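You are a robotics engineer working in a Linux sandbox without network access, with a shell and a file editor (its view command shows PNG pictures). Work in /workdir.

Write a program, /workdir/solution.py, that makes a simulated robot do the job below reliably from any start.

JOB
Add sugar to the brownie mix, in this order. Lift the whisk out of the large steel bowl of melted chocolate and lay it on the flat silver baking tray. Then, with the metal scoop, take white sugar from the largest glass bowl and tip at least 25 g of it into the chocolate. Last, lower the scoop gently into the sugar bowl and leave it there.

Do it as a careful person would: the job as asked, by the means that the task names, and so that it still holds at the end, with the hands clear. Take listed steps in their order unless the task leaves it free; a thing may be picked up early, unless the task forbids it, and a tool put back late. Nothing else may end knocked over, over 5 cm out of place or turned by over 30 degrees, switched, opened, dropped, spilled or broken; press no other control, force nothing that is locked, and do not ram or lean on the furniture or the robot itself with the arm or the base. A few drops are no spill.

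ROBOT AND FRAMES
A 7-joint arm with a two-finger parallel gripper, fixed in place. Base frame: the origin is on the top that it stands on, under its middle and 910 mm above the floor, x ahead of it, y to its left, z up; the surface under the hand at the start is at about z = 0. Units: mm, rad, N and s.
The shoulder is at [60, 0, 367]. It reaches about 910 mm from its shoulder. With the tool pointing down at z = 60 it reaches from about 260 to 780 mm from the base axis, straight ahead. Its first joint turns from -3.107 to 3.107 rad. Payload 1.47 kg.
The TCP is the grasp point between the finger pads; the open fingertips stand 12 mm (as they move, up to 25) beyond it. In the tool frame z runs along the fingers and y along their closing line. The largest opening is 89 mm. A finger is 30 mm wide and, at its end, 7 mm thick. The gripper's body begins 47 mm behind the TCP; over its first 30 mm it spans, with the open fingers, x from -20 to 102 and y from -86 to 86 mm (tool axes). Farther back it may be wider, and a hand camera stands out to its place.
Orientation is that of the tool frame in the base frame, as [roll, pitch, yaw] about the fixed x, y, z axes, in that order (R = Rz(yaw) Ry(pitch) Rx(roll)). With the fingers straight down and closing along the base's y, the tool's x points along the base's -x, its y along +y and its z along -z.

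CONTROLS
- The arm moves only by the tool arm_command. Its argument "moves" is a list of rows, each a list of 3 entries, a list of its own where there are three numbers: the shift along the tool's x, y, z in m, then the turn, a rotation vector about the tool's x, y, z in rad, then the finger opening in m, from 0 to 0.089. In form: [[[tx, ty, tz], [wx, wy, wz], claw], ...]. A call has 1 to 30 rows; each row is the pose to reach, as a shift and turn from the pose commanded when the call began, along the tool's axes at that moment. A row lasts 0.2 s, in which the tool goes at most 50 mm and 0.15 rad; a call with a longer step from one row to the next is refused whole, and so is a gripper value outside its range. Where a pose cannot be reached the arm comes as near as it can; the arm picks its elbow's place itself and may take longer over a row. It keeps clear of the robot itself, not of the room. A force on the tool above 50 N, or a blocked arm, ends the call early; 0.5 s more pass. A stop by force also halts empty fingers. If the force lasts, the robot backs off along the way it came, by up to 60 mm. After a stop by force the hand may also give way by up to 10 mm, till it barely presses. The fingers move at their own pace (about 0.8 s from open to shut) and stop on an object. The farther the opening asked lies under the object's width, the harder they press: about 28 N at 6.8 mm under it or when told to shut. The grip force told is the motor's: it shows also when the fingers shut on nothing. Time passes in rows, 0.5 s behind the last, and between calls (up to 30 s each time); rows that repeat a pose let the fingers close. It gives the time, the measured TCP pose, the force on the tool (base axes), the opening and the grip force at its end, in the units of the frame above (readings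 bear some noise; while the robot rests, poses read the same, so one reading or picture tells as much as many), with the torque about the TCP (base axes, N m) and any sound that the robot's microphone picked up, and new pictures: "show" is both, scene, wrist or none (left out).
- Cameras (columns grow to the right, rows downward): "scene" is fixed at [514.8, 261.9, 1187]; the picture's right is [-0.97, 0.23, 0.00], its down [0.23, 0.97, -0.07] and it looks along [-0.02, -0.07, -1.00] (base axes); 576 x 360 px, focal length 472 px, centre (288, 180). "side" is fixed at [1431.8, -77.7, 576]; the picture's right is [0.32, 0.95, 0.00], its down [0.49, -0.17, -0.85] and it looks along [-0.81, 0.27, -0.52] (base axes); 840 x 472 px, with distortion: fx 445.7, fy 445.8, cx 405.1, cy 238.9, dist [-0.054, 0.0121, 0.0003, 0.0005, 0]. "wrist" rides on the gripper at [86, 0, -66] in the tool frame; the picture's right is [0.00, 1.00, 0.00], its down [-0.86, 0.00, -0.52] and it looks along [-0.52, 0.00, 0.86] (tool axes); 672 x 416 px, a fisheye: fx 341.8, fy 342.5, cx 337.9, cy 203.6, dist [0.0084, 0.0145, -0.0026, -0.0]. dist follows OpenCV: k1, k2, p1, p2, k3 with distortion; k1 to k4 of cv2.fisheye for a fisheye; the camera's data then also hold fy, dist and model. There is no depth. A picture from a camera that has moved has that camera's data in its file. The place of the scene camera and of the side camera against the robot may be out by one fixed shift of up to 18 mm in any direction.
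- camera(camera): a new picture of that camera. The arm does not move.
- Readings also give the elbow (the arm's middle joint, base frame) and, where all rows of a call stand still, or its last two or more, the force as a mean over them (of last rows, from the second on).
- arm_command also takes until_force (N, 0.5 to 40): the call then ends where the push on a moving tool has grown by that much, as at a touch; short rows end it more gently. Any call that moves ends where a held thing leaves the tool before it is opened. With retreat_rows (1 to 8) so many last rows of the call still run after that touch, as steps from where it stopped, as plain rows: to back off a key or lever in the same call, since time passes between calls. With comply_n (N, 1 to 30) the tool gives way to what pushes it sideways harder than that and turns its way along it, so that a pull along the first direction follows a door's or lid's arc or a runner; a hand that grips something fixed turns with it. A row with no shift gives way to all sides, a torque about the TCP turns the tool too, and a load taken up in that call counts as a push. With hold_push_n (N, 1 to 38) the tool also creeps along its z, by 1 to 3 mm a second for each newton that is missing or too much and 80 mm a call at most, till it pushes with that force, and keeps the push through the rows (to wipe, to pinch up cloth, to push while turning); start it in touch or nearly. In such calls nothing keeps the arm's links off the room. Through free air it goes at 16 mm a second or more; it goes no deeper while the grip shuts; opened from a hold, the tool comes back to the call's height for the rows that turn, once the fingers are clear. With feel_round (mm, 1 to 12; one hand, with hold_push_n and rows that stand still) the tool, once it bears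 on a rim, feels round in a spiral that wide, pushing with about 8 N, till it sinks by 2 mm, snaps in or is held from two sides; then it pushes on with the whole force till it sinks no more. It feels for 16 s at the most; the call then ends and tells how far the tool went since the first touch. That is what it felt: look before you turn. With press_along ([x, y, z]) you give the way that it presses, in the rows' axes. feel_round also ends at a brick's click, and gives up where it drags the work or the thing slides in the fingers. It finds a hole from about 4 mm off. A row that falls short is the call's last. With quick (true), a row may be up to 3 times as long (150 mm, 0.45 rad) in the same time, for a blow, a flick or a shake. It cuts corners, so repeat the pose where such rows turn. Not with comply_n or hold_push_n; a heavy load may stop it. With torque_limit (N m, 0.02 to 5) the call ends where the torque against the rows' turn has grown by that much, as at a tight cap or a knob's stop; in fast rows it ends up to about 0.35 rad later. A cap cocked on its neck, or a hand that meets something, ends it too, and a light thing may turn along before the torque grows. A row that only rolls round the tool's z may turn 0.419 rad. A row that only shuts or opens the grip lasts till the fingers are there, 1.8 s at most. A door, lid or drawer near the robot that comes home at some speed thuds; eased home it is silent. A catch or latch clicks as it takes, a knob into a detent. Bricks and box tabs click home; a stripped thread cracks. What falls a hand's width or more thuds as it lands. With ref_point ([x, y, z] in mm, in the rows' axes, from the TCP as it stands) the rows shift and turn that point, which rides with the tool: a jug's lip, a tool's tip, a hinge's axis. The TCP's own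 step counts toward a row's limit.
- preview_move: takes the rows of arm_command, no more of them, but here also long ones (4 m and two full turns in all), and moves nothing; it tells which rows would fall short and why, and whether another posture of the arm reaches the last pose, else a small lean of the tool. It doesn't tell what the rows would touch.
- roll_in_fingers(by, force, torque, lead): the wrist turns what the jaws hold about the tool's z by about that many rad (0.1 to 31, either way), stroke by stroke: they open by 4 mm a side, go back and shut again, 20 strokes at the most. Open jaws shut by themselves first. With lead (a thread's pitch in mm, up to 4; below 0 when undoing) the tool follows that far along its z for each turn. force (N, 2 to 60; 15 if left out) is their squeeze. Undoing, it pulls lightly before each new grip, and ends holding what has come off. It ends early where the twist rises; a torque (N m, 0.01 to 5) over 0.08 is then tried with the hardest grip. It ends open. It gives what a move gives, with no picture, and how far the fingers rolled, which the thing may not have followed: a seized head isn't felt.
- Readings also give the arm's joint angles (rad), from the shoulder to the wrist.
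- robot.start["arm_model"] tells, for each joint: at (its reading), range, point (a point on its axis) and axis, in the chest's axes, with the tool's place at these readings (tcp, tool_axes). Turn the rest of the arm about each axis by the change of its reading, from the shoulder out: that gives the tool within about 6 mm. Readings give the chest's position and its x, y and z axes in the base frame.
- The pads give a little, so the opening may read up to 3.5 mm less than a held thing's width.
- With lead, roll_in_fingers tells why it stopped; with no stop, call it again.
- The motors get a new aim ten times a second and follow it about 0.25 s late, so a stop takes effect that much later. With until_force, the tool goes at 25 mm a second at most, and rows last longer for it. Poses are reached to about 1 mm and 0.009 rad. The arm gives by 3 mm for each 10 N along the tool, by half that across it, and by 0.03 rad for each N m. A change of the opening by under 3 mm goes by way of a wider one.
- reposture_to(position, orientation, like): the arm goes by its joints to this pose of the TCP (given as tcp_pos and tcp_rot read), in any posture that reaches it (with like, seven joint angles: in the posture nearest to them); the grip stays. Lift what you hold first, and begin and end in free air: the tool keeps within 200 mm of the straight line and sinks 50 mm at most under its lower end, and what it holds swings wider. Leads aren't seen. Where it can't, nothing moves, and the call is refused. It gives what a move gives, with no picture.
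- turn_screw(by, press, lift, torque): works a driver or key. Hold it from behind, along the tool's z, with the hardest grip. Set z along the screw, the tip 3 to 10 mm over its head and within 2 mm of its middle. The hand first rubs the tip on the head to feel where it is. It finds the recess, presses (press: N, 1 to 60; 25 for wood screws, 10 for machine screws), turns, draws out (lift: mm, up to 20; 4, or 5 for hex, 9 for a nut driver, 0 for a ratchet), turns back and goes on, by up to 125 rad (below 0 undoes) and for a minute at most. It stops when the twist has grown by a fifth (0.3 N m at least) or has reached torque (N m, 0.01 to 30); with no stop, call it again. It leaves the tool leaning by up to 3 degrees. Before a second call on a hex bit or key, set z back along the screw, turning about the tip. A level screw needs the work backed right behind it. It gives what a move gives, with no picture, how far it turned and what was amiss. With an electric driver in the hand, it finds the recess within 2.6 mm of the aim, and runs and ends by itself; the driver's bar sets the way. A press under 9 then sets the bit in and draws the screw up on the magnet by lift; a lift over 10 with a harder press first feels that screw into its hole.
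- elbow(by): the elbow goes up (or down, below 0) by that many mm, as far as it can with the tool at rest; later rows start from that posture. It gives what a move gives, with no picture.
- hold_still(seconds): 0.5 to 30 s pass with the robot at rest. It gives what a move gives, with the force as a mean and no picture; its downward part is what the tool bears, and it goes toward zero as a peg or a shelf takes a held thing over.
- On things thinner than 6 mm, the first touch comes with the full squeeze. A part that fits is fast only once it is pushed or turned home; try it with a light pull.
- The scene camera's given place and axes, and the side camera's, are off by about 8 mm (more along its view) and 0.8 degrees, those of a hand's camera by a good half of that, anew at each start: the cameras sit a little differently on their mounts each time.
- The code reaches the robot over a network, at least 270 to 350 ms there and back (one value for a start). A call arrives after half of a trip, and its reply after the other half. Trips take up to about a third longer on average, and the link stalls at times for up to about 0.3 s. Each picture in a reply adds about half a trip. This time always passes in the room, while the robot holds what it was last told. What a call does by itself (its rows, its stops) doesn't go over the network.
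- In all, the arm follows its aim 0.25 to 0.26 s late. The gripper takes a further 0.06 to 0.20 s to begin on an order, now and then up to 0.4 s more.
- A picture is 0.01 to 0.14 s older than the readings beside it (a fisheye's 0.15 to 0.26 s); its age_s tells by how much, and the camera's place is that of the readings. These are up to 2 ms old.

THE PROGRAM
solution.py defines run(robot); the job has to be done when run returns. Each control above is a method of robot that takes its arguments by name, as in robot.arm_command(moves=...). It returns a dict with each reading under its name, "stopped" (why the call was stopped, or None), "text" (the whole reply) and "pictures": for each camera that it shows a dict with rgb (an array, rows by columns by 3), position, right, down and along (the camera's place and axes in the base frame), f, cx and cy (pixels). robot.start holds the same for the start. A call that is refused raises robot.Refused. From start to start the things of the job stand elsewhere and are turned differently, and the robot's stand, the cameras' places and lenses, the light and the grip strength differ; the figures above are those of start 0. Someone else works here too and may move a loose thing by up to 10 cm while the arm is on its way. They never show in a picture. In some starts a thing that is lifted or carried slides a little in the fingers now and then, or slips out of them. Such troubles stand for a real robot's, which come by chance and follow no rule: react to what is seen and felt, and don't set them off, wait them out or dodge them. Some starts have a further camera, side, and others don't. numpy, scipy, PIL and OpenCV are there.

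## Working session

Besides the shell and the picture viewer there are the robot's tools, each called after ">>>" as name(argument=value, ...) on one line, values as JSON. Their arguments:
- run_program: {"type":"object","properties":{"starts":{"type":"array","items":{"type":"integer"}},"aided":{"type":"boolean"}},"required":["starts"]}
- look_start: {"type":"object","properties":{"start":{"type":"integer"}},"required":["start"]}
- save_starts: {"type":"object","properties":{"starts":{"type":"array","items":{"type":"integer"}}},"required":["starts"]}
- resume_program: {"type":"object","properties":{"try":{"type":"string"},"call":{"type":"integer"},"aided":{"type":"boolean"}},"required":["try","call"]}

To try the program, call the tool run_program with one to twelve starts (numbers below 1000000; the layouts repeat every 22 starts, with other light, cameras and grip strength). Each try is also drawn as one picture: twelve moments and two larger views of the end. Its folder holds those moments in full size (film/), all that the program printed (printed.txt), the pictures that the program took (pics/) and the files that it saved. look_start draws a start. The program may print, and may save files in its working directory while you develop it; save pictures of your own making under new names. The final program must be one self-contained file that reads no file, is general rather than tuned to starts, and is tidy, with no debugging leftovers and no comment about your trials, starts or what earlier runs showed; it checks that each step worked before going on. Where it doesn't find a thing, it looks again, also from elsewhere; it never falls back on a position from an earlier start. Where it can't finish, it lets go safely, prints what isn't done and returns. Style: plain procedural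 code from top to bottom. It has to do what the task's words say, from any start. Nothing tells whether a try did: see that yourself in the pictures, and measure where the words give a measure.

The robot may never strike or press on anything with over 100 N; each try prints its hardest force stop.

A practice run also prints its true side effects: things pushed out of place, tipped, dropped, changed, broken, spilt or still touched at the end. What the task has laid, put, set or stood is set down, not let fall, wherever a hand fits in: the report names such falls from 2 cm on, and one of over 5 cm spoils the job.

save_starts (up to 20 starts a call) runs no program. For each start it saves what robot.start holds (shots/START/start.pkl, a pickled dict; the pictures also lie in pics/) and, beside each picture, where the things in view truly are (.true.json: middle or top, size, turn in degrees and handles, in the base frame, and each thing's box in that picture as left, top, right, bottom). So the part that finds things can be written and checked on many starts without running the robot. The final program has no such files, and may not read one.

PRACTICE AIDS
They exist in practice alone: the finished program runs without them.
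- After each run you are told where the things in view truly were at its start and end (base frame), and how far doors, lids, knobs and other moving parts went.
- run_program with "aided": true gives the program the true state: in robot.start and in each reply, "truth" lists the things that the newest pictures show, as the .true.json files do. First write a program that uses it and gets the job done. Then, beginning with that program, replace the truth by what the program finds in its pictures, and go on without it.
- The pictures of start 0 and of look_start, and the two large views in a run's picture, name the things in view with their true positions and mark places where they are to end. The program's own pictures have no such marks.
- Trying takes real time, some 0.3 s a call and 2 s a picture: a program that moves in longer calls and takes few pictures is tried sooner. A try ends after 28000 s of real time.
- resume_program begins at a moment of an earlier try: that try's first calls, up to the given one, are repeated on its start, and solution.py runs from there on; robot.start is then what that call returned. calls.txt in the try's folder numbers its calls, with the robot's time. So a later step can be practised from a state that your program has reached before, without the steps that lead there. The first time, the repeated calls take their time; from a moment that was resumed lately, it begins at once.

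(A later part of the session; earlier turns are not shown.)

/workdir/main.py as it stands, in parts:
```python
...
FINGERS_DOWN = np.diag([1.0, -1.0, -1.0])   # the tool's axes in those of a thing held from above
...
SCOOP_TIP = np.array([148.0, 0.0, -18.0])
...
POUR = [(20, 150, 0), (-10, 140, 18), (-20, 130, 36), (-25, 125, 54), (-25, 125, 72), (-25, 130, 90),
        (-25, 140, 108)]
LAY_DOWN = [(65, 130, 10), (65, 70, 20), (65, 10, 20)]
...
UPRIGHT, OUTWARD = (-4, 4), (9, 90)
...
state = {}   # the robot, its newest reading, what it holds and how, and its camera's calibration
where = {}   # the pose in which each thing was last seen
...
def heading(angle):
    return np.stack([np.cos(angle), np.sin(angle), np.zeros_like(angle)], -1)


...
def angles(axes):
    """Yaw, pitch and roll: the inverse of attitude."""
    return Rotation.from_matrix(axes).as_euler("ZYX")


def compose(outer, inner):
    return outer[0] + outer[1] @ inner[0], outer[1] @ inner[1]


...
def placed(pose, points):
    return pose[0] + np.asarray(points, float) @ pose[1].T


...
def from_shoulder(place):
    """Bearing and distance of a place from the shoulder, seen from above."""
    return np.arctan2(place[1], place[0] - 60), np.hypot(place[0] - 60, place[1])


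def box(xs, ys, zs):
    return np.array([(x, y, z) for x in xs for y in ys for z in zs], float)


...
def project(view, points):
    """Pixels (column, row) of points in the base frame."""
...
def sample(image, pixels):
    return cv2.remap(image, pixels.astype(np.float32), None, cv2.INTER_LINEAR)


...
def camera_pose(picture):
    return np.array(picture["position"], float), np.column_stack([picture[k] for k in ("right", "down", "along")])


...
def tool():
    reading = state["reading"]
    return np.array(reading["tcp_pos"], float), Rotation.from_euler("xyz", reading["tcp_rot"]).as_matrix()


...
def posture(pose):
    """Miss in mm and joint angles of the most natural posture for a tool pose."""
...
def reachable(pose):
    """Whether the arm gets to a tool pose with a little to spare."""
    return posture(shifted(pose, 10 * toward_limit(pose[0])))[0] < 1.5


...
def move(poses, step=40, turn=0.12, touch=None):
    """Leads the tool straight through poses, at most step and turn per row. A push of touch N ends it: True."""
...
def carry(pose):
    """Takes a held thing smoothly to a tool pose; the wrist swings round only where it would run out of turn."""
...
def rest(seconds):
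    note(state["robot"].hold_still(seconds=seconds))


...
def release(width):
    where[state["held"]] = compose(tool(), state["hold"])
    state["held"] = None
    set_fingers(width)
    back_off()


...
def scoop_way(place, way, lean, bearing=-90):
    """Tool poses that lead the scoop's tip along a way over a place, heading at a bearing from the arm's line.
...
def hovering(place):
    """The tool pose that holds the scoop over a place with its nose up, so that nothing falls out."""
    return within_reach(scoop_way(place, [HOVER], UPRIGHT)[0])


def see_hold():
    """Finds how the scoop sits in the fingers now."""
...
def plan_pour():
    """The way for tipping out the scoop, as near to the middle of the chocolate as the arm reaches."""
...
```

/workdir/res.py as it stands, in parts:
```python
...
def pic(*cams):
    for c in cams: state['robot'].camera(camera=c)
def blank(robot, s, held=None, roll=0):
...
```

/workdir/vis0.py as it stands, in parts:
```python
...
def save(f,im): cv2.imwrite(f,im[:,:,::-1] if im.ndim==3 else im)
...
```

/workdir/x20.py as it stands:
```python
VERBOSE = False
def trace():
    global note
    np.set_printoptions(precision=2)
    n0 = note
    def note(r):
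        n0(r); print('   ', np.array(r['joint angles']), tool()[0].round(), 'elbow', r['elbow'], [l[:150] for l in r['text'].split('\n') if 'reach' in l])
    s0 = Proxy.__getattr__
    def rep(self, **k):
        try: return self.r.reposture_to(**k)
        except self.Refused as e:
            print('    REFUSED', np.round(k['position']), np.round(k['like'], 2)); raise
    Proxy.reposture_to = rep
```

```bash
cd /workdir; ls runs | tail -22; cat runs/066*/printed.txt | cut -c1-220 | head -60; echo; cat runs/063_start123456/printed.txt | cut -c1-200; sed -n 50,75p runs/063_start123456/calls.txt | cut -c1-200
```

```text
062_start141
062_start142
062_start143
062_start144
062_start145
062_start146
062_start147
063_start1007
063_start123456
063_start17263
063_start2318
063_start250001
063_start40412
063_start481516
063_start5541
063_start700003
063_start77777
063_start9090
063_start999001
064_start123456
065_start123456
066_start123456
    [ 1.25  0.47 -1.76  2.62 -2.37 -0.76 -0.23] [295. -45. 176.] elbow [143.9, 102.4, 635.2] []
    [ 1.46  0.62 -2.06  2.54 -2.46 -1.04 -0.18] [294. -44. 251.] elbow [125.9, 144.9, 618.0] []
    [ 0.61  0.79 -1.28  1.78 -2.29 -1.23 -0.01] [483. -81. 250.] elbow [266.8, 86.0, 559.4] []
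OK [714. -88. 321.] [ 0.41  0.51 -0.86  1.84 -1.53 -0.4  -0.  ] tilt 51 
    [ 0.38  0.49 -0.81  1.83 -1.54 -0.39 -0.01] [714. -87. 320.] elbow [231.8, 26.4, 608.2] []
no [ 696. -157.  393.] [ 0.19  0.22 -0.41  1.9  -0.77  0.43 -0.  ] tilt 47 it found no way there; nothing moved
no [ 717. -155.  393.] [ 0.23  0.27 -0.49  1.88 -0.93  0.27 -0.01] tilt 52 it found no way there; nothing moved
no [ 668. -148.  389.] [ 0.15  0.16 -0.33  1.91 -0.62  0.59 -0.  ] tilt 39 it found no way there; nothing moved
OK [ 736. -135.  379.] [ 0.28  0.35 -0.61  1.86 -1.16  0.02 -0.01] tilt 57 
    [ 0.28  0.35 -0.61  1.87 -1.14  0.02 -0.02] [ 736. -136.  380.] elbow [204.0, 9.4, 628.4] []
OK [ 661. -143.  386.] [ 0.14  0.15 -0.3   1.91 -0.57  0.63 -0.01] tilt 37 
    [ 0.21  0.15 -0.38  1.92 -0.56  0.62 -0.02] [ 661. -142.  387.] elbow [152.2, -0.9, 649.7] []
OK [597. -86. 375.] [ 0.11  0.04 -0.19  1.94 -0.28  0.94 -0.01] tilt 19 
    [ 0.24  0.04 -0.32  1.94 -0.27  0.93 -0.01] [597. -86. 375.] elbow [123.8, -0.9, 656.9] []
OK [560. -46. 374.] [ 0.12 -0.01 -0.16  1.95 -0.14  1.09 -0.01] tilt 10 
    [ 0.25 -0.01 -0.29  1.95 -0.14  1.08 -0.01] [561. -46. 374.] elbow [110.4, -3.5, 661.0] []
OK [541. -24. 376.] [ 0.13 -0.04 -0.15  1.95 -0.07  1.16 -0.  ] tilt 5 
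    [ 0.26 -0.03 -0.28  1.95 -0.07  1.17  0.01] [541. -23. 376.] elbow [100.3, -6.3, 661.3] []
OK [530. -12. 378.] [ 0.13 -0.05 -0.14  1.95 -0.04  1.21  0.  ] tilt 2 
    [ 0.27 -0.04 -0.28  1.95 -0.04  1.21  0.  ] [530. -12. 377.] elbow [100.6, -2.7, 663.6] []
OK [525.  -6. 379.] [ 0.13 -0.05 -0.14  1.95 -0.02  1.23  0.  ] tilt 1 
    [ 0.27 -0.05 -0.27  1.95 -0.04  1.23  0.01] [525.  -6. 379.] elbow [97.8, -4.4, 661.5] []
OK [523.  -3. 380.] [ 0.14 -0.06 -0.14  1.95 -0.02  1.24  0.01] tilt 1 
    [ 0.27 -0.06 -0.27  1.96 -0.02  1.23  0.01] [522.  -2. 380.] elbow [94.8, -7.7, 661.5] []
clock: 148.2
tcp_pos: [522.5, -2.3, 379.8]
tcp_rot: [3.136, -0.009, 0.003]
wrist_force: [0.3, -0.3, 1.0]
wrist_torque: [0.0, 0.06, -0.02]
opening: 17.8
grasp_force: 28.0
joint angles: [0.274, -0.061, -0.269, 1.957, -0.023, 1.234, 0.009]
elbow: [94.8, -7.7, 661.5]
chest position: [0.1, 0.2, 367.2]
chest axes: [[1.0, 0.0, 0.0], [0.0, 1.0, 0.0], [0.0, 0.0, 1.0]]

Trouble: the scoop is no longer where it was
Trouble: it found no way there; nothing moved
Trouble: the arm fell short (out of reach)
Trouble: the arm fell short (out of reach)
Trouble: the arm fell short (out of reach)
Trouble: the arm fell short (out of reach)
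Trouble: the arm fell short (out of reach)
Trouble: the arm fell short (out of reach)
Not done: tipping 25 g of sugar into the chocolate; leaving the scoop in the sugar bowl
50 101.1 s camera
51 103.3 s reposture_to
52 103.6 s camera
53 108.5 s reposture_to
54 110.1 s arm_command
55 112.1 s arm_command
56 112.4 s camera
57 114.3 s arm_command
58 114.6 s camera
59 118.3 s arm_command
60 118.6 s camera
61 120.8 s arm_command
62 122.4 s arm_command
63 127.7 s arm_command
64 128.0 s camera
65 129.9 s arm_command
66 132.6 s arm_command
67 134.7 s reposture_to
68 136.3 s hold_still
69 137.3 s arm_command
70 137.6 s camera
71 144.9 s arm_command
72 145.2 s camera
73 156.4 s hold_still
74 157.5 s arm_command
75 158.5 s arm_command
```

```bash
cd /workdir; cat t23.py; echo; cat runs/063_start77777/printed.txt | cut -c1-200; wc -l runs/063_start77777/calls.txt; ls runs/063_start77777/pics | tr '\n' ' '; tail -60 runs/063_start77777/calls.txt | cut -c1-160
```

```text
import sys, json, glob, pickle, os
from PIL import Image
from main import *
from multiprocessing import Pool
def load(f):
    p = json.load(open(f[:-4] + '.json')); p['rgb'] = np.array(Image.open(f).convert('RGB')); return p
def one(run):
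    s = int(run.split('start')[1])
    state['random'] = np.random.default_rng(0)
    st = pickle.load(open(f'shots/{s%22}/start.pkl', 'rb')); state['reading'] = st
    state['mount'] = compose(inverse(tool()), camera_pose(st['pictures']['wrist']))
    d = {x['name']: x for x in json.load(open(glob.glob(f'shots/{s % 22}/pics/*scene*.true.json')[0]))['things']}
    bowl = np.r_[d['large steel mixing bowl']['centre'][:2], 0.]; w = np.array(d['steel balloon whisk']['centre'])
    files = sorted(glob.glob(run + '/pics/*wrist.png'))
    calls = [l.split()[3] for l in open(run + '/calls.txt')]
    n = [c for c in calls[:calls.index('arm_command')]].count('camera')
    state['mount error'], state['finger pictures'] = ORIGIN, [load(files[0])['rgb']]
    out = []
    for i, f in enumerate(files[1:n+1]):
        p = load(f)
        if np.linalg.norm(np.array(p['position'])[2] - 470) > 30: continue
        if len(state['finger pictures']) < 4: calibrate(p)
        if i < 1: continue
        view = make_view(p, compose(camera_pose(p), state['mount error']))
        view['tool'] = compose(camera_pose(p), inverse(state['mount']))
        for part in finger_parts(88.5): hide(view, placed(view['tool'], part))
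        b = search(view, 'steel bowl', lying('steel bowl', bowl, 30))[1][0]
        if i == 1: B = b; continue
        sc, pose = search(view, 'whisk', leaning_whisk(B, range(-10, 61, 7)))
        s2, p2 = search(view, 'whisk', lying('whisk', np.array(p['position']), 280))
        out.append('%.2f(e%.0f; lying %.2f)' % (sc, np.linalg.norm(placed(pose, [115,0,0]) - w), s2))
    return run[5:] + ' ' + ' '.join(out)
if __name__ == '__main__':
    runs = sorted(glob.glob('runs/051_*') + glob.glob('runs/057_*') + glob.glob('runs/062_*'))
    with Pool(os.cpu_count()) as P:
        for r in P.imap(one, runs): print(r)

Trouble: the scoop is not in the fingers
Done: about 62 g of sugar went into the chocolate.
113 runs/063_start77777/calls.txt
000_scene.json 000_scene.png 000_side.json 000_side.png 000_wrist.json 000_wrist.png 003_wrist.json 003_wrist.png 005_wrist.json 005_wrist.png 008_wrist.json 008_wrist.png 010_wrist.json 010_wrist.png 014_wrist.json 014_wrist.png 016_wrist.json 016_wrist.png 019_wrist.json 019_wrist.png 028_wrist.json 028_wrist.png 039_wrist.json 039_wrist.png 042_wrist.json 042_wrist.png 044_wrist.json 044_wrist.png 047_wrist.json 047_wrist.png 052_wrist.json 052_wrist.png 054_wrist.json 054_wrist.png 057_wrist.json 057_wrist.png 068_wrist.json 068_wrist.png 070_wrist.json 070_wrist.png 076_wrist.json 076_wrist.png 078_wrist.json 078_wrist.png 081_wrist.json 081_wrist.png 086_wrist.json 086_wrist.png 091_wrist.json 091_wrist.png 093_wrist.json 093_wrist.png 096_wrist.json 096_wrist.png 098_wrist.json 098_wrist.png 099_wrist.json 099_wrist.png 107_wrist.json 107_wrist.png 109_wrist.json 109_wrist.png 112_wrist.json 112_wrist.png 114_wrist.json 114_wrist.png 115_wrist.json 115_wrist.png 125_wrist.json 125_wrist.png 127_wrist.json 127_wrist.png 131_wrist.json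 131_wrist.png 134_wrist.json 134_wrist.png 135_wrist.json 135_wrist.png 141_wrist.json 141_wrist.png 54 110.8 s reposture_to
55 111.2 s camera
56 113.8 s reposture_to
57 115.5 s arm_command
58 117.3 s arm_command
59 117.7 s camera
60 119.7 s arm_command
61 120.0 s camera
62 123.6 s arm_command
63 123.9 s camera
64 126.3 s arm_command
65 127.9 s arm_command
66 131.8 s arm_command
67 132.2 s camera
68 134.1 s arm_command
69 137.7 s reposture_to
70 139.1 s arm_command
71 139.5 s camera
72 141.3 s arm_command
73 141.6 s camera
74 152.9 s hold_still
75 153.3 s camera
76 155.1 s arm_command
77 155.5 s camera
78 156.3 s camera
79 160.9 s arm_command
80 167.8 s arm_command
81 171.8 s arm_command
82 174.7 s arm_command
83 185.6 s hold_still
84 186.0 s camera
85 190.6 s arm_command
86 191.0 s camera
87 207.3 s hold_still
88 207.7 s camera
89 209.4 s arm_command
90 209.8 s camera
91 210.7 s camera
92 215.7 s arm_command
93 218.3 s arm_command
94 223.2 s hold_still
95 229.8 s arm_command
96 231.1 s arm_command
97 246.9 s hold_still
98 247.3 s camera
99 252.7 s arm_command
100 253.0 s camera
101 255.2 s arm_command
102 257.0 s reposture_to
103 258.6 s arm_command
104 259.0 s camera
105 260.8 s arm_command
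106 261.1 s camera
107 261.9 s camera
108 265.1 s arm_command
109 269.1 s arm_command
110 270.7 s arm_command
111 272.4 s arm_command
112 273.9 s arm_command
113 274.2 s camera
```

```bash
cd /workdir; ls runs/063_start77777 runs/063_start77777/film; ls runs/057_start129 runs/057_start129/film; cat mont.py
```

```text
runs/063_start77777:
calls.txt
film
film.png
pics
printed.txt
solution.py

runs/063_start77777/film:
00_0s.png
01_25s.png
02_38s.png
03_58s.png
04_79s.png
05_92s.png
06_111s.png
07_124s.png
08_153s.png
09_207s.png
10_231s.png
11_275s.png
runs/057_start129:
calls.txt
film
film.png
pics
printed.txt
solution.py

runs/057_start129/film:
00_0s.png
01_13s.png
02_38s.png
03_49s.png
04_68s.png
05_86s.png
06_104s.png
07_124s.png
08_158s.png
09_190s.png
10_228s.png
11_244s.png
import sys
from PIL import Image, ImageDraw
out=sys.argv[1]; cols=int(sys.argv[2]); sc=float(sys.argv[3]); fs=sys.argv[4:]
ims=[Image.open(f).convert('RGB') for f in fs]
w=int(max(i.width for i in ims)*sc); h=int(max(i.height for i in ims)*sc)
M=Image.new('RGB',(w*cols,h*((len(ims)+cols-1)//cols)))
for k,i in enumerate(ims):
    j=i.resize((int(i.width*sc),int(i.height*sc)),Image.LANCZOS); ImageDraw.Draw(j).text((3,3),'/'.join(fs[k].split('/')[-3:])[:60],fill=(255,255,0))
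    M.paste(j,((k%cols)*w,(k//cols)*h))
M.save(out)
```

```bash
cd /workdir; P=runs/063_start77777/pics; python3 mont.py a.png 3 0.85 $P/099_wrist.png $P/107_wrist.png $P/109_wrist.png $P/112_wrist.png $P/114_wrist.png $P/115_wrist.png $P/125_wrist.png $P/127_wrist.png $P/141_wrist.png
```

```text
(no output)
```

View /workdir/a.png

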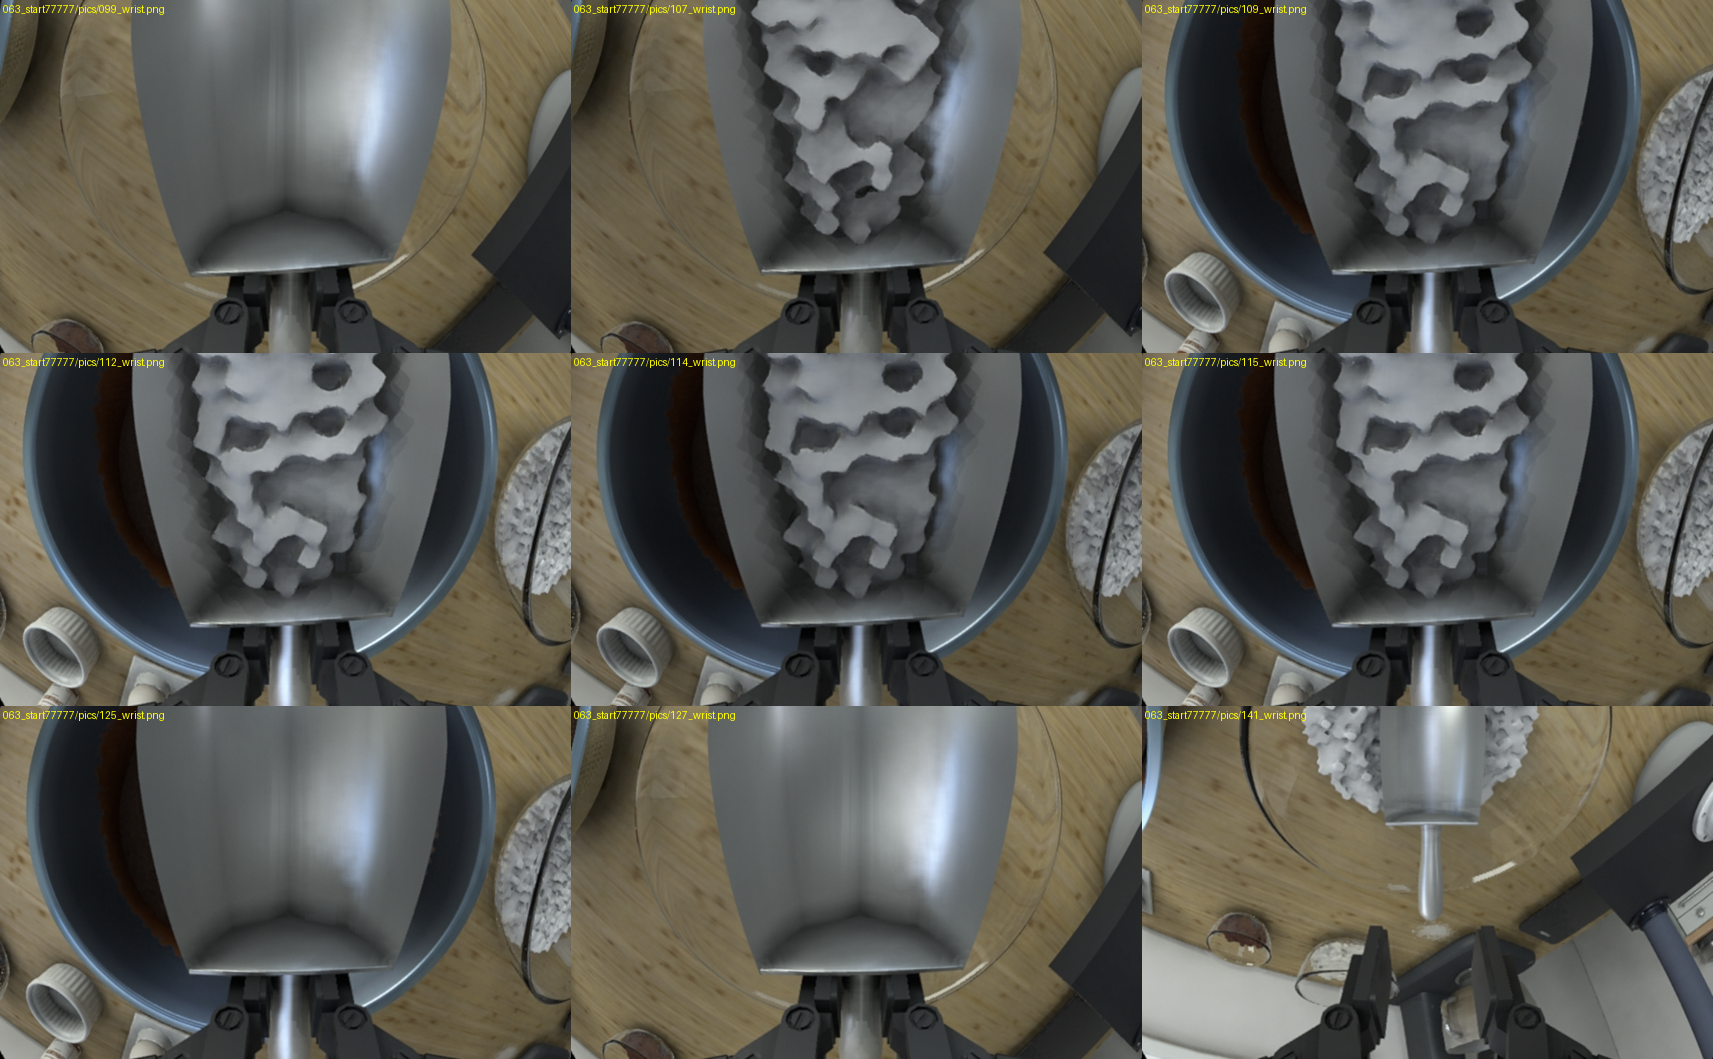

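View /workdir/runs/063_start77777/film.png

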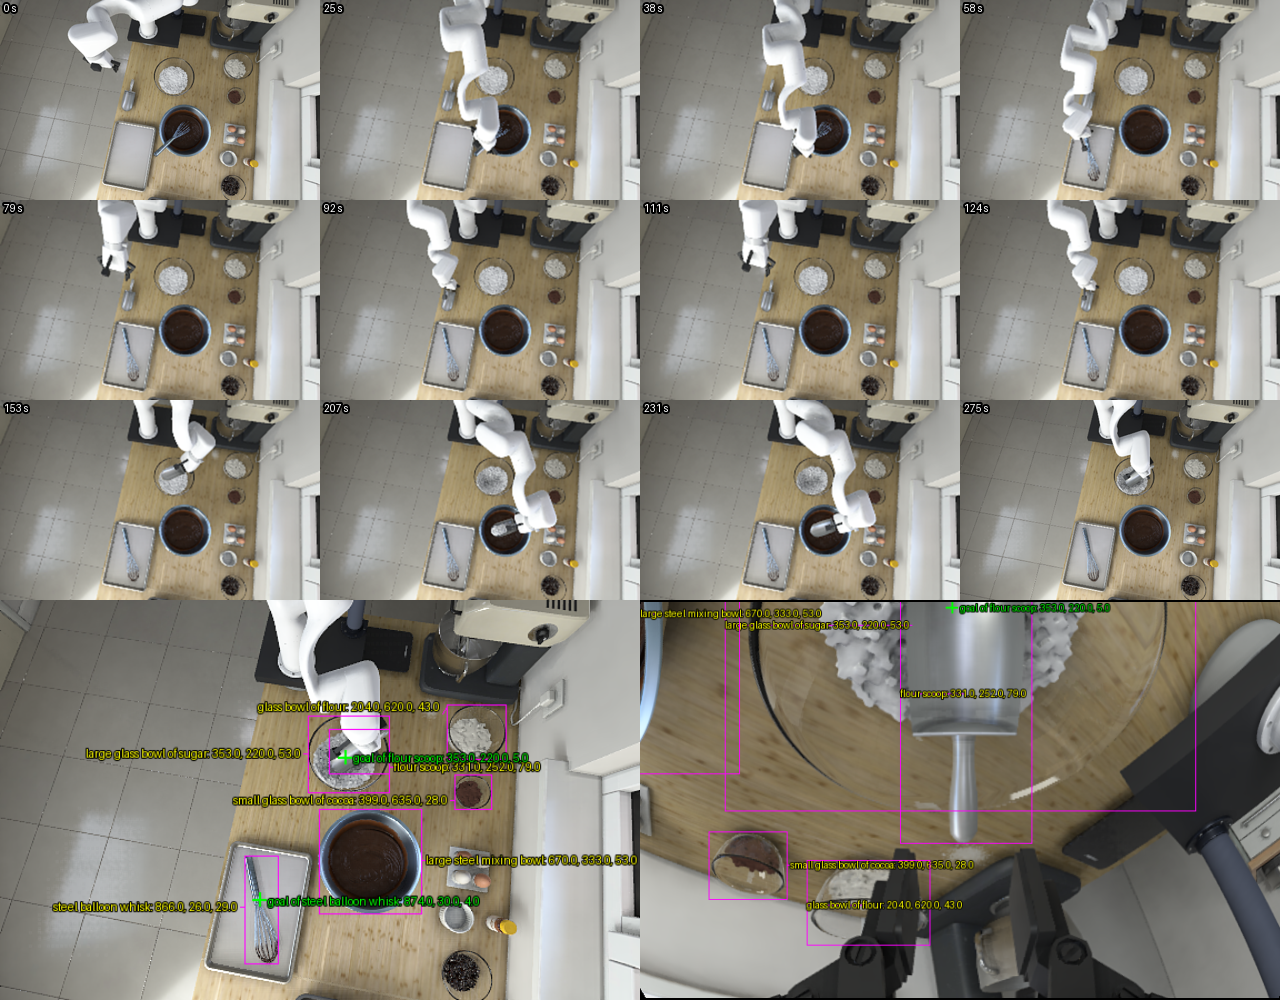

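```bash
cd /workdir; cat > t24.py <<'E'
import json, glob, sys
from PIL import Image, ImageDraw
from main import *
def load(f):
    p = json.load(open(f[:-4] + '.json')); p['rgb'] = np.array(Image.open(f).convert('RGB')); return p
P='runs/063_start77777/pics/'
p=load(P+'141_wrist.png'); p['pose']=camera_pose(p)
g=box(np.arange(0,700,2.),np.arange(0,800,2.),[0])
px=project(p,g); i=np.linalg.norm(px-[(1432-1142)/.85,(930-706)/.85],axis=1).argmin(); c=g[i]; print(c)
xs,ys=np.meshgrid(np.arange(-120,120,.75),np.arange(-120,120,.75))
pts=np.dstack([c[0]+xs,c[1]+ys,0*xs])
ims=[]
for f in sorted(glob.glob(P+'*wrist.png'))+[P+'000_scene.png']:
    p=load(f); p['pose']=camera_pose(p)
    q=project(p,c[None])[0]
    if 0<q[0]<p['rgb'].shape[1] and 0<q[1]<p['rgb'].shape[0]:
        im=Image.fromarray(sample(p['rgb'],project(p,pts))); ImageDraw.Draw(im).text((3,3),f[-13:],fill=(255,0,0)); ims.append(im)
M=Image.new('RGB',(320*5,320*((len(ims)+4)//5)))
for k,i in enumerate(ims): M.paste(i,((k%5)*320,(k//5)*320))
M.save('a.png'); print(len(ims))
E
python3 t24.py
```

```text
[100. 490.   0.]
16
```

View /workdir/a.png

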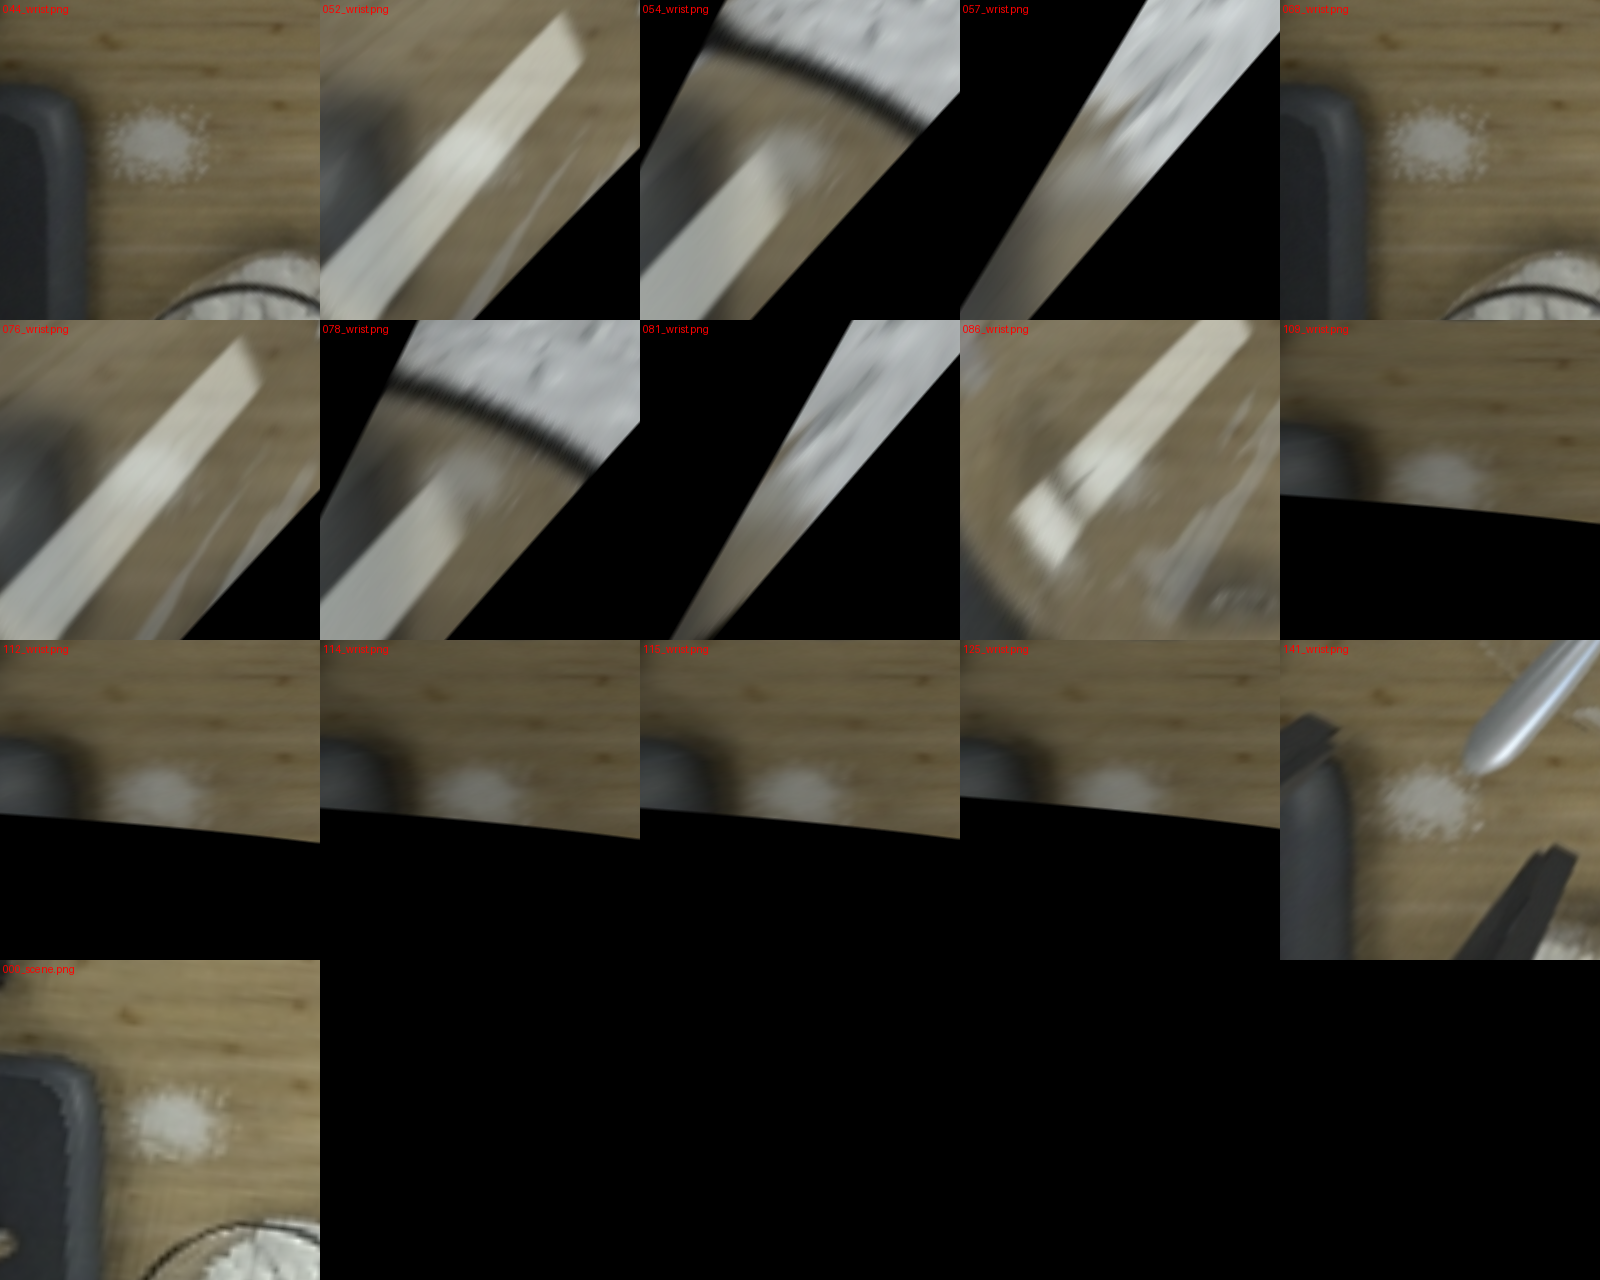

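```bash
cd /workdir; printf 'def run(robot):\n    robot.hold_still(seconds=1)\n' > solution.py
```

```text
(no output)
```

>>> resume_program(try="063_start77777", call=113)

```text
start 77777: the program ran to its end; ended at 276 s after 1 calls; force stops 0; side effects: spilled 5 ml or g; something was spilt; picture: runs/067_start77777/film.png
truly, at the start (base frame, mm): steel balloon whisk middle [721.0, 279.0, 90.0], turned 140.0 degrees; baking sheet top [874.0, 30.0, 4.0], turned 0.0 degrees; flour scoop middle [500.0, -50.0, 21.0], turned 179.0 degrees; large glass bowl of sugar middle [353.0, 220.0, 53.0], turned 176.0 degrees; large steel mixing bowl middle [670.0, 333.0, 53.0], turned 0.0 degrees; sugar bowl top [353.0, 220.0, 5.0], turned 176.0 degrees
truly, at the end (base frame, mm): steel balloon whisk middle [866.0, 26.0, 29.0], turned 25.0 degrees; baking sheet top [874.0, 30.0, 4.0], turned 0.0 degrees; flour scoop middle [331.0, 252.0, 79.0], turned 127.0 degrees; large glass bowl of sugar middle [353.0, 220.0, 53.0], turned 176.0 degrees; large steel mixing bowl middle [670.0, 333.0, 53.0], turned 0.0 degrees; sugar bowl top [353.0, 220.0, 5.0], turned 176.0 degrees; small glass bowl of cocoa middle [399.0, 635.0, 28.0], turned 0.0 degrees; glass bowl of flour middle [204.0, 620.0, 43.0], turned 0.0 degrees
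truly, parts that move: right bench cupboard door turns from 0 (shut) to 108 (open) degrees: 0 at the start, 0 to 0 on the way, 0 at the end; top left bench unit drawer slides from 0 (shut) to 475 (open) mm: 0 at the start, 0 to 0 on the way, 0 at the end; left bench cupboard door turns from 0 (shut) to 108 (open) degrees: 0 at the start, 0 to 0 on the way, 0 at the end; stand mixer beater turns from 0 (shut) to 180 (open) degrees: 0 at the start, 0 to 0 on the way, 0 at the end
```

>>> resume_program(try="063_start77777", call=91)

```text
start 77777: the program ran to its end; ended at 213 s after 1 calls; force stops 0; side effects: spilled 59 ml or g; scoop is still touched; something was spilt; picture: runs/068_start77777/film.png
truly, at the start (base frame, mm): steel balloon whisk middle [721.0, 279.0, 90.0], turned 140.0 degrees; baking sheet top [874.0, 30.0, 4.0], turned 0.0 degrees; flour scoop middle [500.0, -50.0, 21.0], turned 179.0 degrees; large glass bowl of sugar middle [353.0, 220.0, 53.0], turned 176.0 degrees; large steel mixing bowl middle [670.0, 333.0, 53.0], turned 0.0 degrees; sugar bowl top [353.0, 220.0, 5.0], turned 176.0 degrees
truly, at the end (base frame, mm): steel balloon whisk middle [866.0, 26.0, 29.0], turned 25.0 degrees; baking sheet top [874.0, 30.0, 4.0], turned 0.0 degrees; flour scoop middle [648.0, 351.0, 163.0], turned 119.0 degrees; large glass bowl of sugar middle [353.0, 220.0, 53.0], turned 176.0 degrees; large steel mixing bowl middle [670.0, 333.0, 53.0], turned 0.0 degrees; sugar bowl top [353.0, 220.0, 5.0], turned 176.0 degrees; egg middle [610.0, 631.0, 39.0], turned -1.0 degrees; egg middle [670.0, 631.0, 39.0], turned 1.0 degrees; white egg tray middle [640.0, 660.0, 11.0], turned 0.0 degrees; ramekin middle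 [789.0, 625.0, 23.0], turned 0.0 degrees; egg middle [610.0, 690.0, 39.0], turned 0.0 degrees; egg middle [670.0, 691.0, 39.0], turned -1.0 degrees; small glass bowl of cocoa middle [399.0, 635.0, 28.0], turned 0.0 degrees; lid middle [789.0, 745.0, 95.0], turned 8.0 degrees; spice jar middle [789.0, 745.0, 50.0], turned 8.0 degrees; glass bowl of chocolate chips middle [944.0, 655.0, 33.0], turned 0.0 degrees
truly, parts that move: right bench cupboard door turns from 0 (shut) to 108 (open) degrees: 0 at the start, 0 to 0 on the way, 0 at the end; top left bench unit drawer slides from 0 (shut) to 475 (open) mm: 0 at the start, 0 to 0 on the way, 0 at the end; left bench cupboard door turns from 0 (shut) to 108 (open) degrees: 0 at the start, 0 to 0 on the way, 0 at the end; stand mixer beater turns from 0 (shut) to 180 (open) degrees: 0 at the start, 0 to 0 on the way, 0 at the end
```

```bash
cd /workdir; uptime; nproc; cat > x22.py <<'E'
VERBOSE = False
def run(robot):
    blank(robot, 77777, 'scoop'); see_hold(); see_hold()
    print(state['reading']['joint angles'], np.degrees(angles(FINGERS_DOWN @ state['hold'][1])))
    carry(hovering(where['sugar bowl'][0]))
    above, low, down = scoop_way(where['sugar bowl'][0], LAY_DOWN, OUTWARD)
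    move([above, low], step=15, turn=0.08)
    move([down], step=3, touch=2)
    release(38)
E
cat main.py dbg.py res.py x20.py x22.py > solution.py
```

```text
 07:39:06 up 18:35,  0 users,  load average: 0.00, 0.00, 0.00
2
```

>>> resume_program(try="063_start77777", call=91)

```text
start 77777: the program ran to its end; ended at 230 s after 9 calls; force stops 0; side effects: none; picture: runs/069_start77777/film.png
truly, at the start (base frame, mm): steel balloon whisk middle [721.0, 279.0, 90.0], turned 140.0 degrees; baking sheet top [874.0, 30.0, 4.0], turned 0.0 degrees; flour scoop middle [500.0, -50.0, 21.0], turned 179.0 degrees; large glass bowl of sugar middle [353.0, 220.0, 53.0], turned 176.0 degrees; large steel mixing bowl middle [670.0, 333.0, 53.0], turned 0.0 degrees; sugar bowl top [353.0, 220.0, 5.0], turned 176.0 degrees
truly, at the end (base frame, mm): steel balloon whisk middle [866.0, 26.0, 29.0], turned 25.0 degrees; baking sheet top [874.0, 30.0, 4.0], turned 0.0 degrees; flour scoop middle [338.0, 247.0, 76.0], turned 127.0 degrees; large glass bowl of sugar middle [353.0, 220.0, 53.0], turned 176.0 degrees; large steel mixing bowl middle [670.0, 333.0, 53.0], turned 0.0 degrees; sugar bowl top [353.0, 220.0, 5.0], turned 176.0 degrees; small glass bowl of cocoa middle [399.0, 635.0, 28.0], turned 0.0 degrees; glass bowl of flour middle [204.0, 620.0, 43.0], turned 0.0 degrees
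truly, parts that move: kitchen scale tare button slides from 0 (shut) to 2 (open) mm: -0 at the start, -0 to -0 on the way, -0 at the end; top left bench unit drawer slides from 0 (shut) to 475 (open) mm: 0 at the start, 0 to 0 on the way, 0 at the end
[0.855, 1.143, -0.426, 0.813, 0.134, 1.332, 1.676] [-0.  1.  3.]
```

```bash
cd /workdir; cat > t25.py <<'E'
import pickle, json, glob
from main import *
np.set_printoptions(precision=2, suppress=True, linewidth=170)
for s in range(22):
    start = pickle.load(open('/workdir/shots/%d/start.pkl' % s, 'rb'))
    arm = {key: np.array(start["arm_model"][key], float) for key in ("at", "range", "point", "axis", "tcp", "tool_axes")}
    arm["axis"] /= np.linalg.norm(arm["axis"], axis=1, keepdims=True)
    arm["chest"] = np.array(start["chest position"], float)
    state.update(arm=arm, hold=(np.array([0, 0, 4.]), FINGERS_DOWN))
    d = {x['name']: x for x in json.load(open(glob.glob(f'/workdir/shots/{s}/pics/*scene*.true.json')[0]))['things']}
    bowl = np.r_[d['large steel mixing bowl']['centre'][:2], 0.]
    for nearer, lean, bearing in product((0, 15, 30, 50, 70), (0, -10, -20), (-90, -115, -140)):
        way = scoop_way(bowl - nearer * heading(from_shoulder(bowl)[0]), POUR, (-90, lean), bearing)
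        if all(reachable(pose) for pose in way[::-1]): break
    print(s, bowl[:2], '%.0f' % from_shoulder(bowl)[1], nearer, lean, bearing, posture(way[1])[1], posture(way[-1])[1], '*' if s in (129 % 22, 77777 % 22) else '')
E
python3 t25.py; sed -n 80,100p runs/057_start129/calls.txt
```

```text
0 [682. 283.] 683 0 -10 -90 [0.57 0.75 0.   1.4  0.39 0.81 1.49] [-0.02  1.47  0.    0.65  1.71  1.95  1.15] 
1 [599. 333.] 634 0 0 -115 [0.67 0.83 0.   1.23 0.33 0.94 1.94] [0.07 0.96 0.   1.57 1.71 1.86 0.64] 
2 [592. 333.] 628 0 0 -90 [0.69 0.68 0.   1.45 0.37 1.   1.5 ] [0.09 1.47 0.   0.65 1.61 2.13 1.11] 
3 [651. 333.] 678 0 -10 -90 [0.65 0.73 0.   1.43 0.4  0.8  1.49] [0.06 1.42 0.   0.73 1.7  1.96 1.11] 
4 [645. 305.] 660 0 -10 -90 [0.63 0.66 0.   1.54 0.41 0.76 1.47] [0.02 1.31 0.   0.92 1.65 1.98 1.02] 
5 [645. 284.] 650 0 0 -115 [0.56 0.91 0.   1.09 0.32 1.   1.96] [-0.02  1.    0.    1.5   1.74  1.84  0.67] 
6 [645. 356.] 685 0 -10 -115 [0.69 0.92 0.   1.13 0.23 0.79 2.04] [0.12 0.95 0.   1.58 1.91 1.72 0.66] 
7 [670. 333.] 695 0 -20 -90 [0.67 0.68 0.   1.57 0.47 0.53 1.43] [0.06 1.21 0.   1.09 1.75 1.82 0.98] *
8 [683. 283.] 684 0 -10 -115 [0.57 0.91 0.   1.13 0.23 0.79 2.04] [0.   0.95 0.   1.59 1.9  1.72 0.66] 
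9 [667. 283.] 670 0 -10 -90 [0.58 0.7  0.   1.48 0.4  0.78 1.48] [-0.02  1.37  0.    0.83  1.68  1.97  1.07] 
10 [645. 302.] 658 0 -10 -90 [0.62 0.66 0.   1.54 0.41 0.76 1.47] [0.01 1.31 0.   0.94 1.65 1.98 1.02] 
11 [695. 254.] 684 0 -10 -115 [0.52 0.91 0.   1.13 0.23 0.78 2.04] [-0.05  0.95  0.    1.59  1.9   1.72  0.66] 
12 [672. 333.] 697 0 -20 -90 [0.67 0.69 0.   1.56 0.47 0.53 1.43] [0.06 1.22 0.   1.07 1.75 1.82 0.99] 
13 [592. 283.] 603 0 0 -90 [0.63 0.6  0.   1.59 0.39 0.94 1.48] [-0.    1.31  0.    0.93  1.53  2.15  0.97] 
14 [597. 333.] 632 0 0 -115 [0.67 0.82 0.   1.24 0.33 0.93 1.94] [0.07 0.96 0.   1.58 1.71 1.86 0.63] 
15 [645. 299.] 657 0 -10 -90 [0.62 0.65 0.   1.55 0.41 0.75 1.47] [0.01 1.3  0.   0.95 1.65 1.98 1.01] 
16 [654. 283.] 658 0 -10 -90 [0.59 0.66 0.   1.54 0.41 0.76 1.47] [-0.02  1.3   0.    0.94  1.65  1.98  1.01] 
17 [678. 333.] 702 0 -20 -90 [0.66 0.7  0.   1.54 0.46 0.54 1.44] [0.06 1.24 0.   1.04 1.76 1.81 1.01] 
18 [678. 333.] 702 0 -20 -90 [0.66 0.71 0.   1.53 0.46 0.54 1.44] [0.06 1.24 0.   1.04 1.76 1.81 1.01] 
19 [653. 333.] 680 0 -10 -90 [0.65 0.73 0.   1.41 0.39 0.81 1.49] [0.06 1.44 0.   0.7  1.7  1.95 1.13] *
20 [645. 295.] 655 0 -10 -90 [0.62 0.65 0.   1.56 0.42 0.75 1.47] [0.   1.29 0.   0.97 1.64 1.98 1.  ] 
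21 [619. 333.] 651 0 0 -115 [0.65 0.91 0.   1.09 0.32 1.   1.96] [0.06 1.   0.   1.5  1.74 1.84 0.67] 
80 222.5 s camera
81 224.6 s arm_command
82 226.3 s reposture_to
83 228.1 s arm_command
84 228.5 s camera
85 230.2 s arm_command
86 230.6 s camera
87 231.4 s camera
88 234.6 s arm_command
89 238.8 s arm_command
90 240.5 s arm_command
91 242.1 s arm_command
92 243.6 s arm_command
93 243.9 s camera
```

```bash
cd /workdir; cat > x23.py <<'E'
VERBOSE = False
def tip():
    p = compose(tool(), state['hold']); return '%s %s' % ((placed(p, SCOOP_TIP) - where['steel bowl'][0]).round(), np.degrees(angles(p[1])).round())
def run(robot):
    blank(robot, 77777, 'scoop'); see_hold(); trace()
    top, way = hovering(where["steel bowl"][0]), plan_pour()
    move(way[:2], step=12, turn=0.06); print(tip(), state['reading']['clock']); pic('side', 'wrist')
    move(way[2:], step=80, turn=0.35); print(tip(), state['reading']['clock']); print(state['reading']['text']); pic('side', 'wrist', 'scene')
    rest(3); pic('side', 'wrist')
    move(way[-2::-1] + [top], step=20, turn=0.1); pic('side', 'wrist', 'scene')
E
cat main.py dbg.py res.py x20.py x23.py > solution.py
```

```text
(no output)
```

>>> resume_program(try="063_start77777", call=91)

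```text
start 77777: the program ran to its end; ended at 237 s after 17 calls; force stops 0; side effects: scoop is still touched; picture: runs/070_start77777/film.png
truly, at the start (base frame, mm): steel balloon whisk middle [721.0, 279.0, 90.0], turned 140.0 degrees; baking sheet top [874.0, 30.0, 4.0], turned 0.0 degrees; flour scoop middle [500.0, -50.0, 21.0], turned 179.0 degrees; large glass bowl of sugar middle [353.0, 220.0, 53.0], turned 176.0 degrees; large steel mixing bowl middle [670.0, 333.0, 53.0], turned 0.0 degrees; sugar bowl top [353.0, 220.0, 5.0], turned 176.0 degrees
truly, at the end (base frame, mm): steel balloon whisk middle [866.0, 26.0, 29.0], turned 25.0 degrees; baking sheet top [874.0, 30.0, 4.0], turned 0.0 degrees; flour scoop middle [662.0, 353.0, 165.0], turned 119.0 degrees; large glass bowl of sugar middle [353.0, 220.0, 53.0], turned 176.0 degrees; large steel mixing bowl middle [670.0, 333.0, 53.0], turned 0.0 degrees; sugar bowl top [353.0, 220.0, 5.0], turned 176.0 degrees; egg middle [670.0, 631.0, 39.0], turned 1.0 degrees; egg middle [610.0, 631.0, 39.0], turned -1.0 degrees; white egg tray middle [640.0, 660.0, 11.0], turned 0.0 degrees; ramekin middle [789.0, 625.0, 23.0], turned 0.0 degrees; egg middle [610.0, 690.0, 39.0], turned 0.0 degrees; egg middle [670.0, 691.0, 39.0], turned -1.0 degrees; small glass bowl of cocoa middle [399.0, 635.0, 28.0], turned 0.0 degrees; lid middle [789.0, 745.0, 95.0], turned 8.0 degrees; spice jar middle [789.0, 745.0, 50.0], turned 8.0 degrees; glass bowl of chocolate chips middle [944.0, 655.0, 33.0], turned 0.0 degrees
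    [ 0.75  0.68 -0.1   1.57  0.52  0.55  1.4 ] [595. 453. 205.] elbow [228.8, 147.8, 556.8] []
[ -5.  10. 141.] [-61.  18.  22.] 217.4
    [-0.15  1.24  0.41  1.1   1.38  1.6   0.97] [682. 293. 270.] elbow [352.8, -25.2, 415.6] []
[-11.  20. 139.] [ 118.   72. -159.] 220.5
clock: 220.5
tcp_pos: [682.1, 292.6, 270.2]
tcp_rot: [0.341, 1.291, 2.06]
wrist_force: [0.9, 0.2, -1.1]
wrist_torque: [-0.02, -0.03, -0.03]
opening: 17.5
grasp_force: 27.6
joint angles: [-0.155, 1.244, 0.41, 1.096, 1.382, 1.599, 0.969]
elbow: [352.8, -25.2, 415.6]
joints allow a turn about the tool's z of: [2.094, -4.014]
chest position: [-0.1, -0.0, 367.0]
chest axes: [[1.0, -0.0003, 0.0], [0.0003, 1.0, 0.0], [0.0, 0.0, 1.0]]
    [-0.15  1.25  0.41  1.09  1.38  1.6   0.97] [682. 293. 270.] elbow [352.2, -22.5, 415.0] []
    [ 0.88  1.05 -0.41  0.99  0.14  1.14  1.67] [634. 398. 165.] elbow [254.1, 201.4, 470.6] []
    [ 0.82  1.2  -0.41  0.7   0.12  1.36  1.69] [641. 386. 162.] elbow [274.0, 196.0, 430.2] []
```

```bash
cd /workdir; ls runs/070*/pics | grep png | tr '\n' ' '
```

```text
117_wrist.png 119_wrist.png 121_side.png 122_wrist.png 124_side.png 126_wrist.png 127_scene.png 129_side.png 130_wrist.png 134_side.png 135_wrist.png 136_scene.png 
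```

```bash
cd /workdir; P=runs/070_start77777/pics; python3 mont.py a.png 3 0.7 $P/121_side.png $P/124_side.png $P/129_side.png $P/122_wrist.png $P/126_wrist.png $P/130_wrist.png
```

```text
(no output)
```

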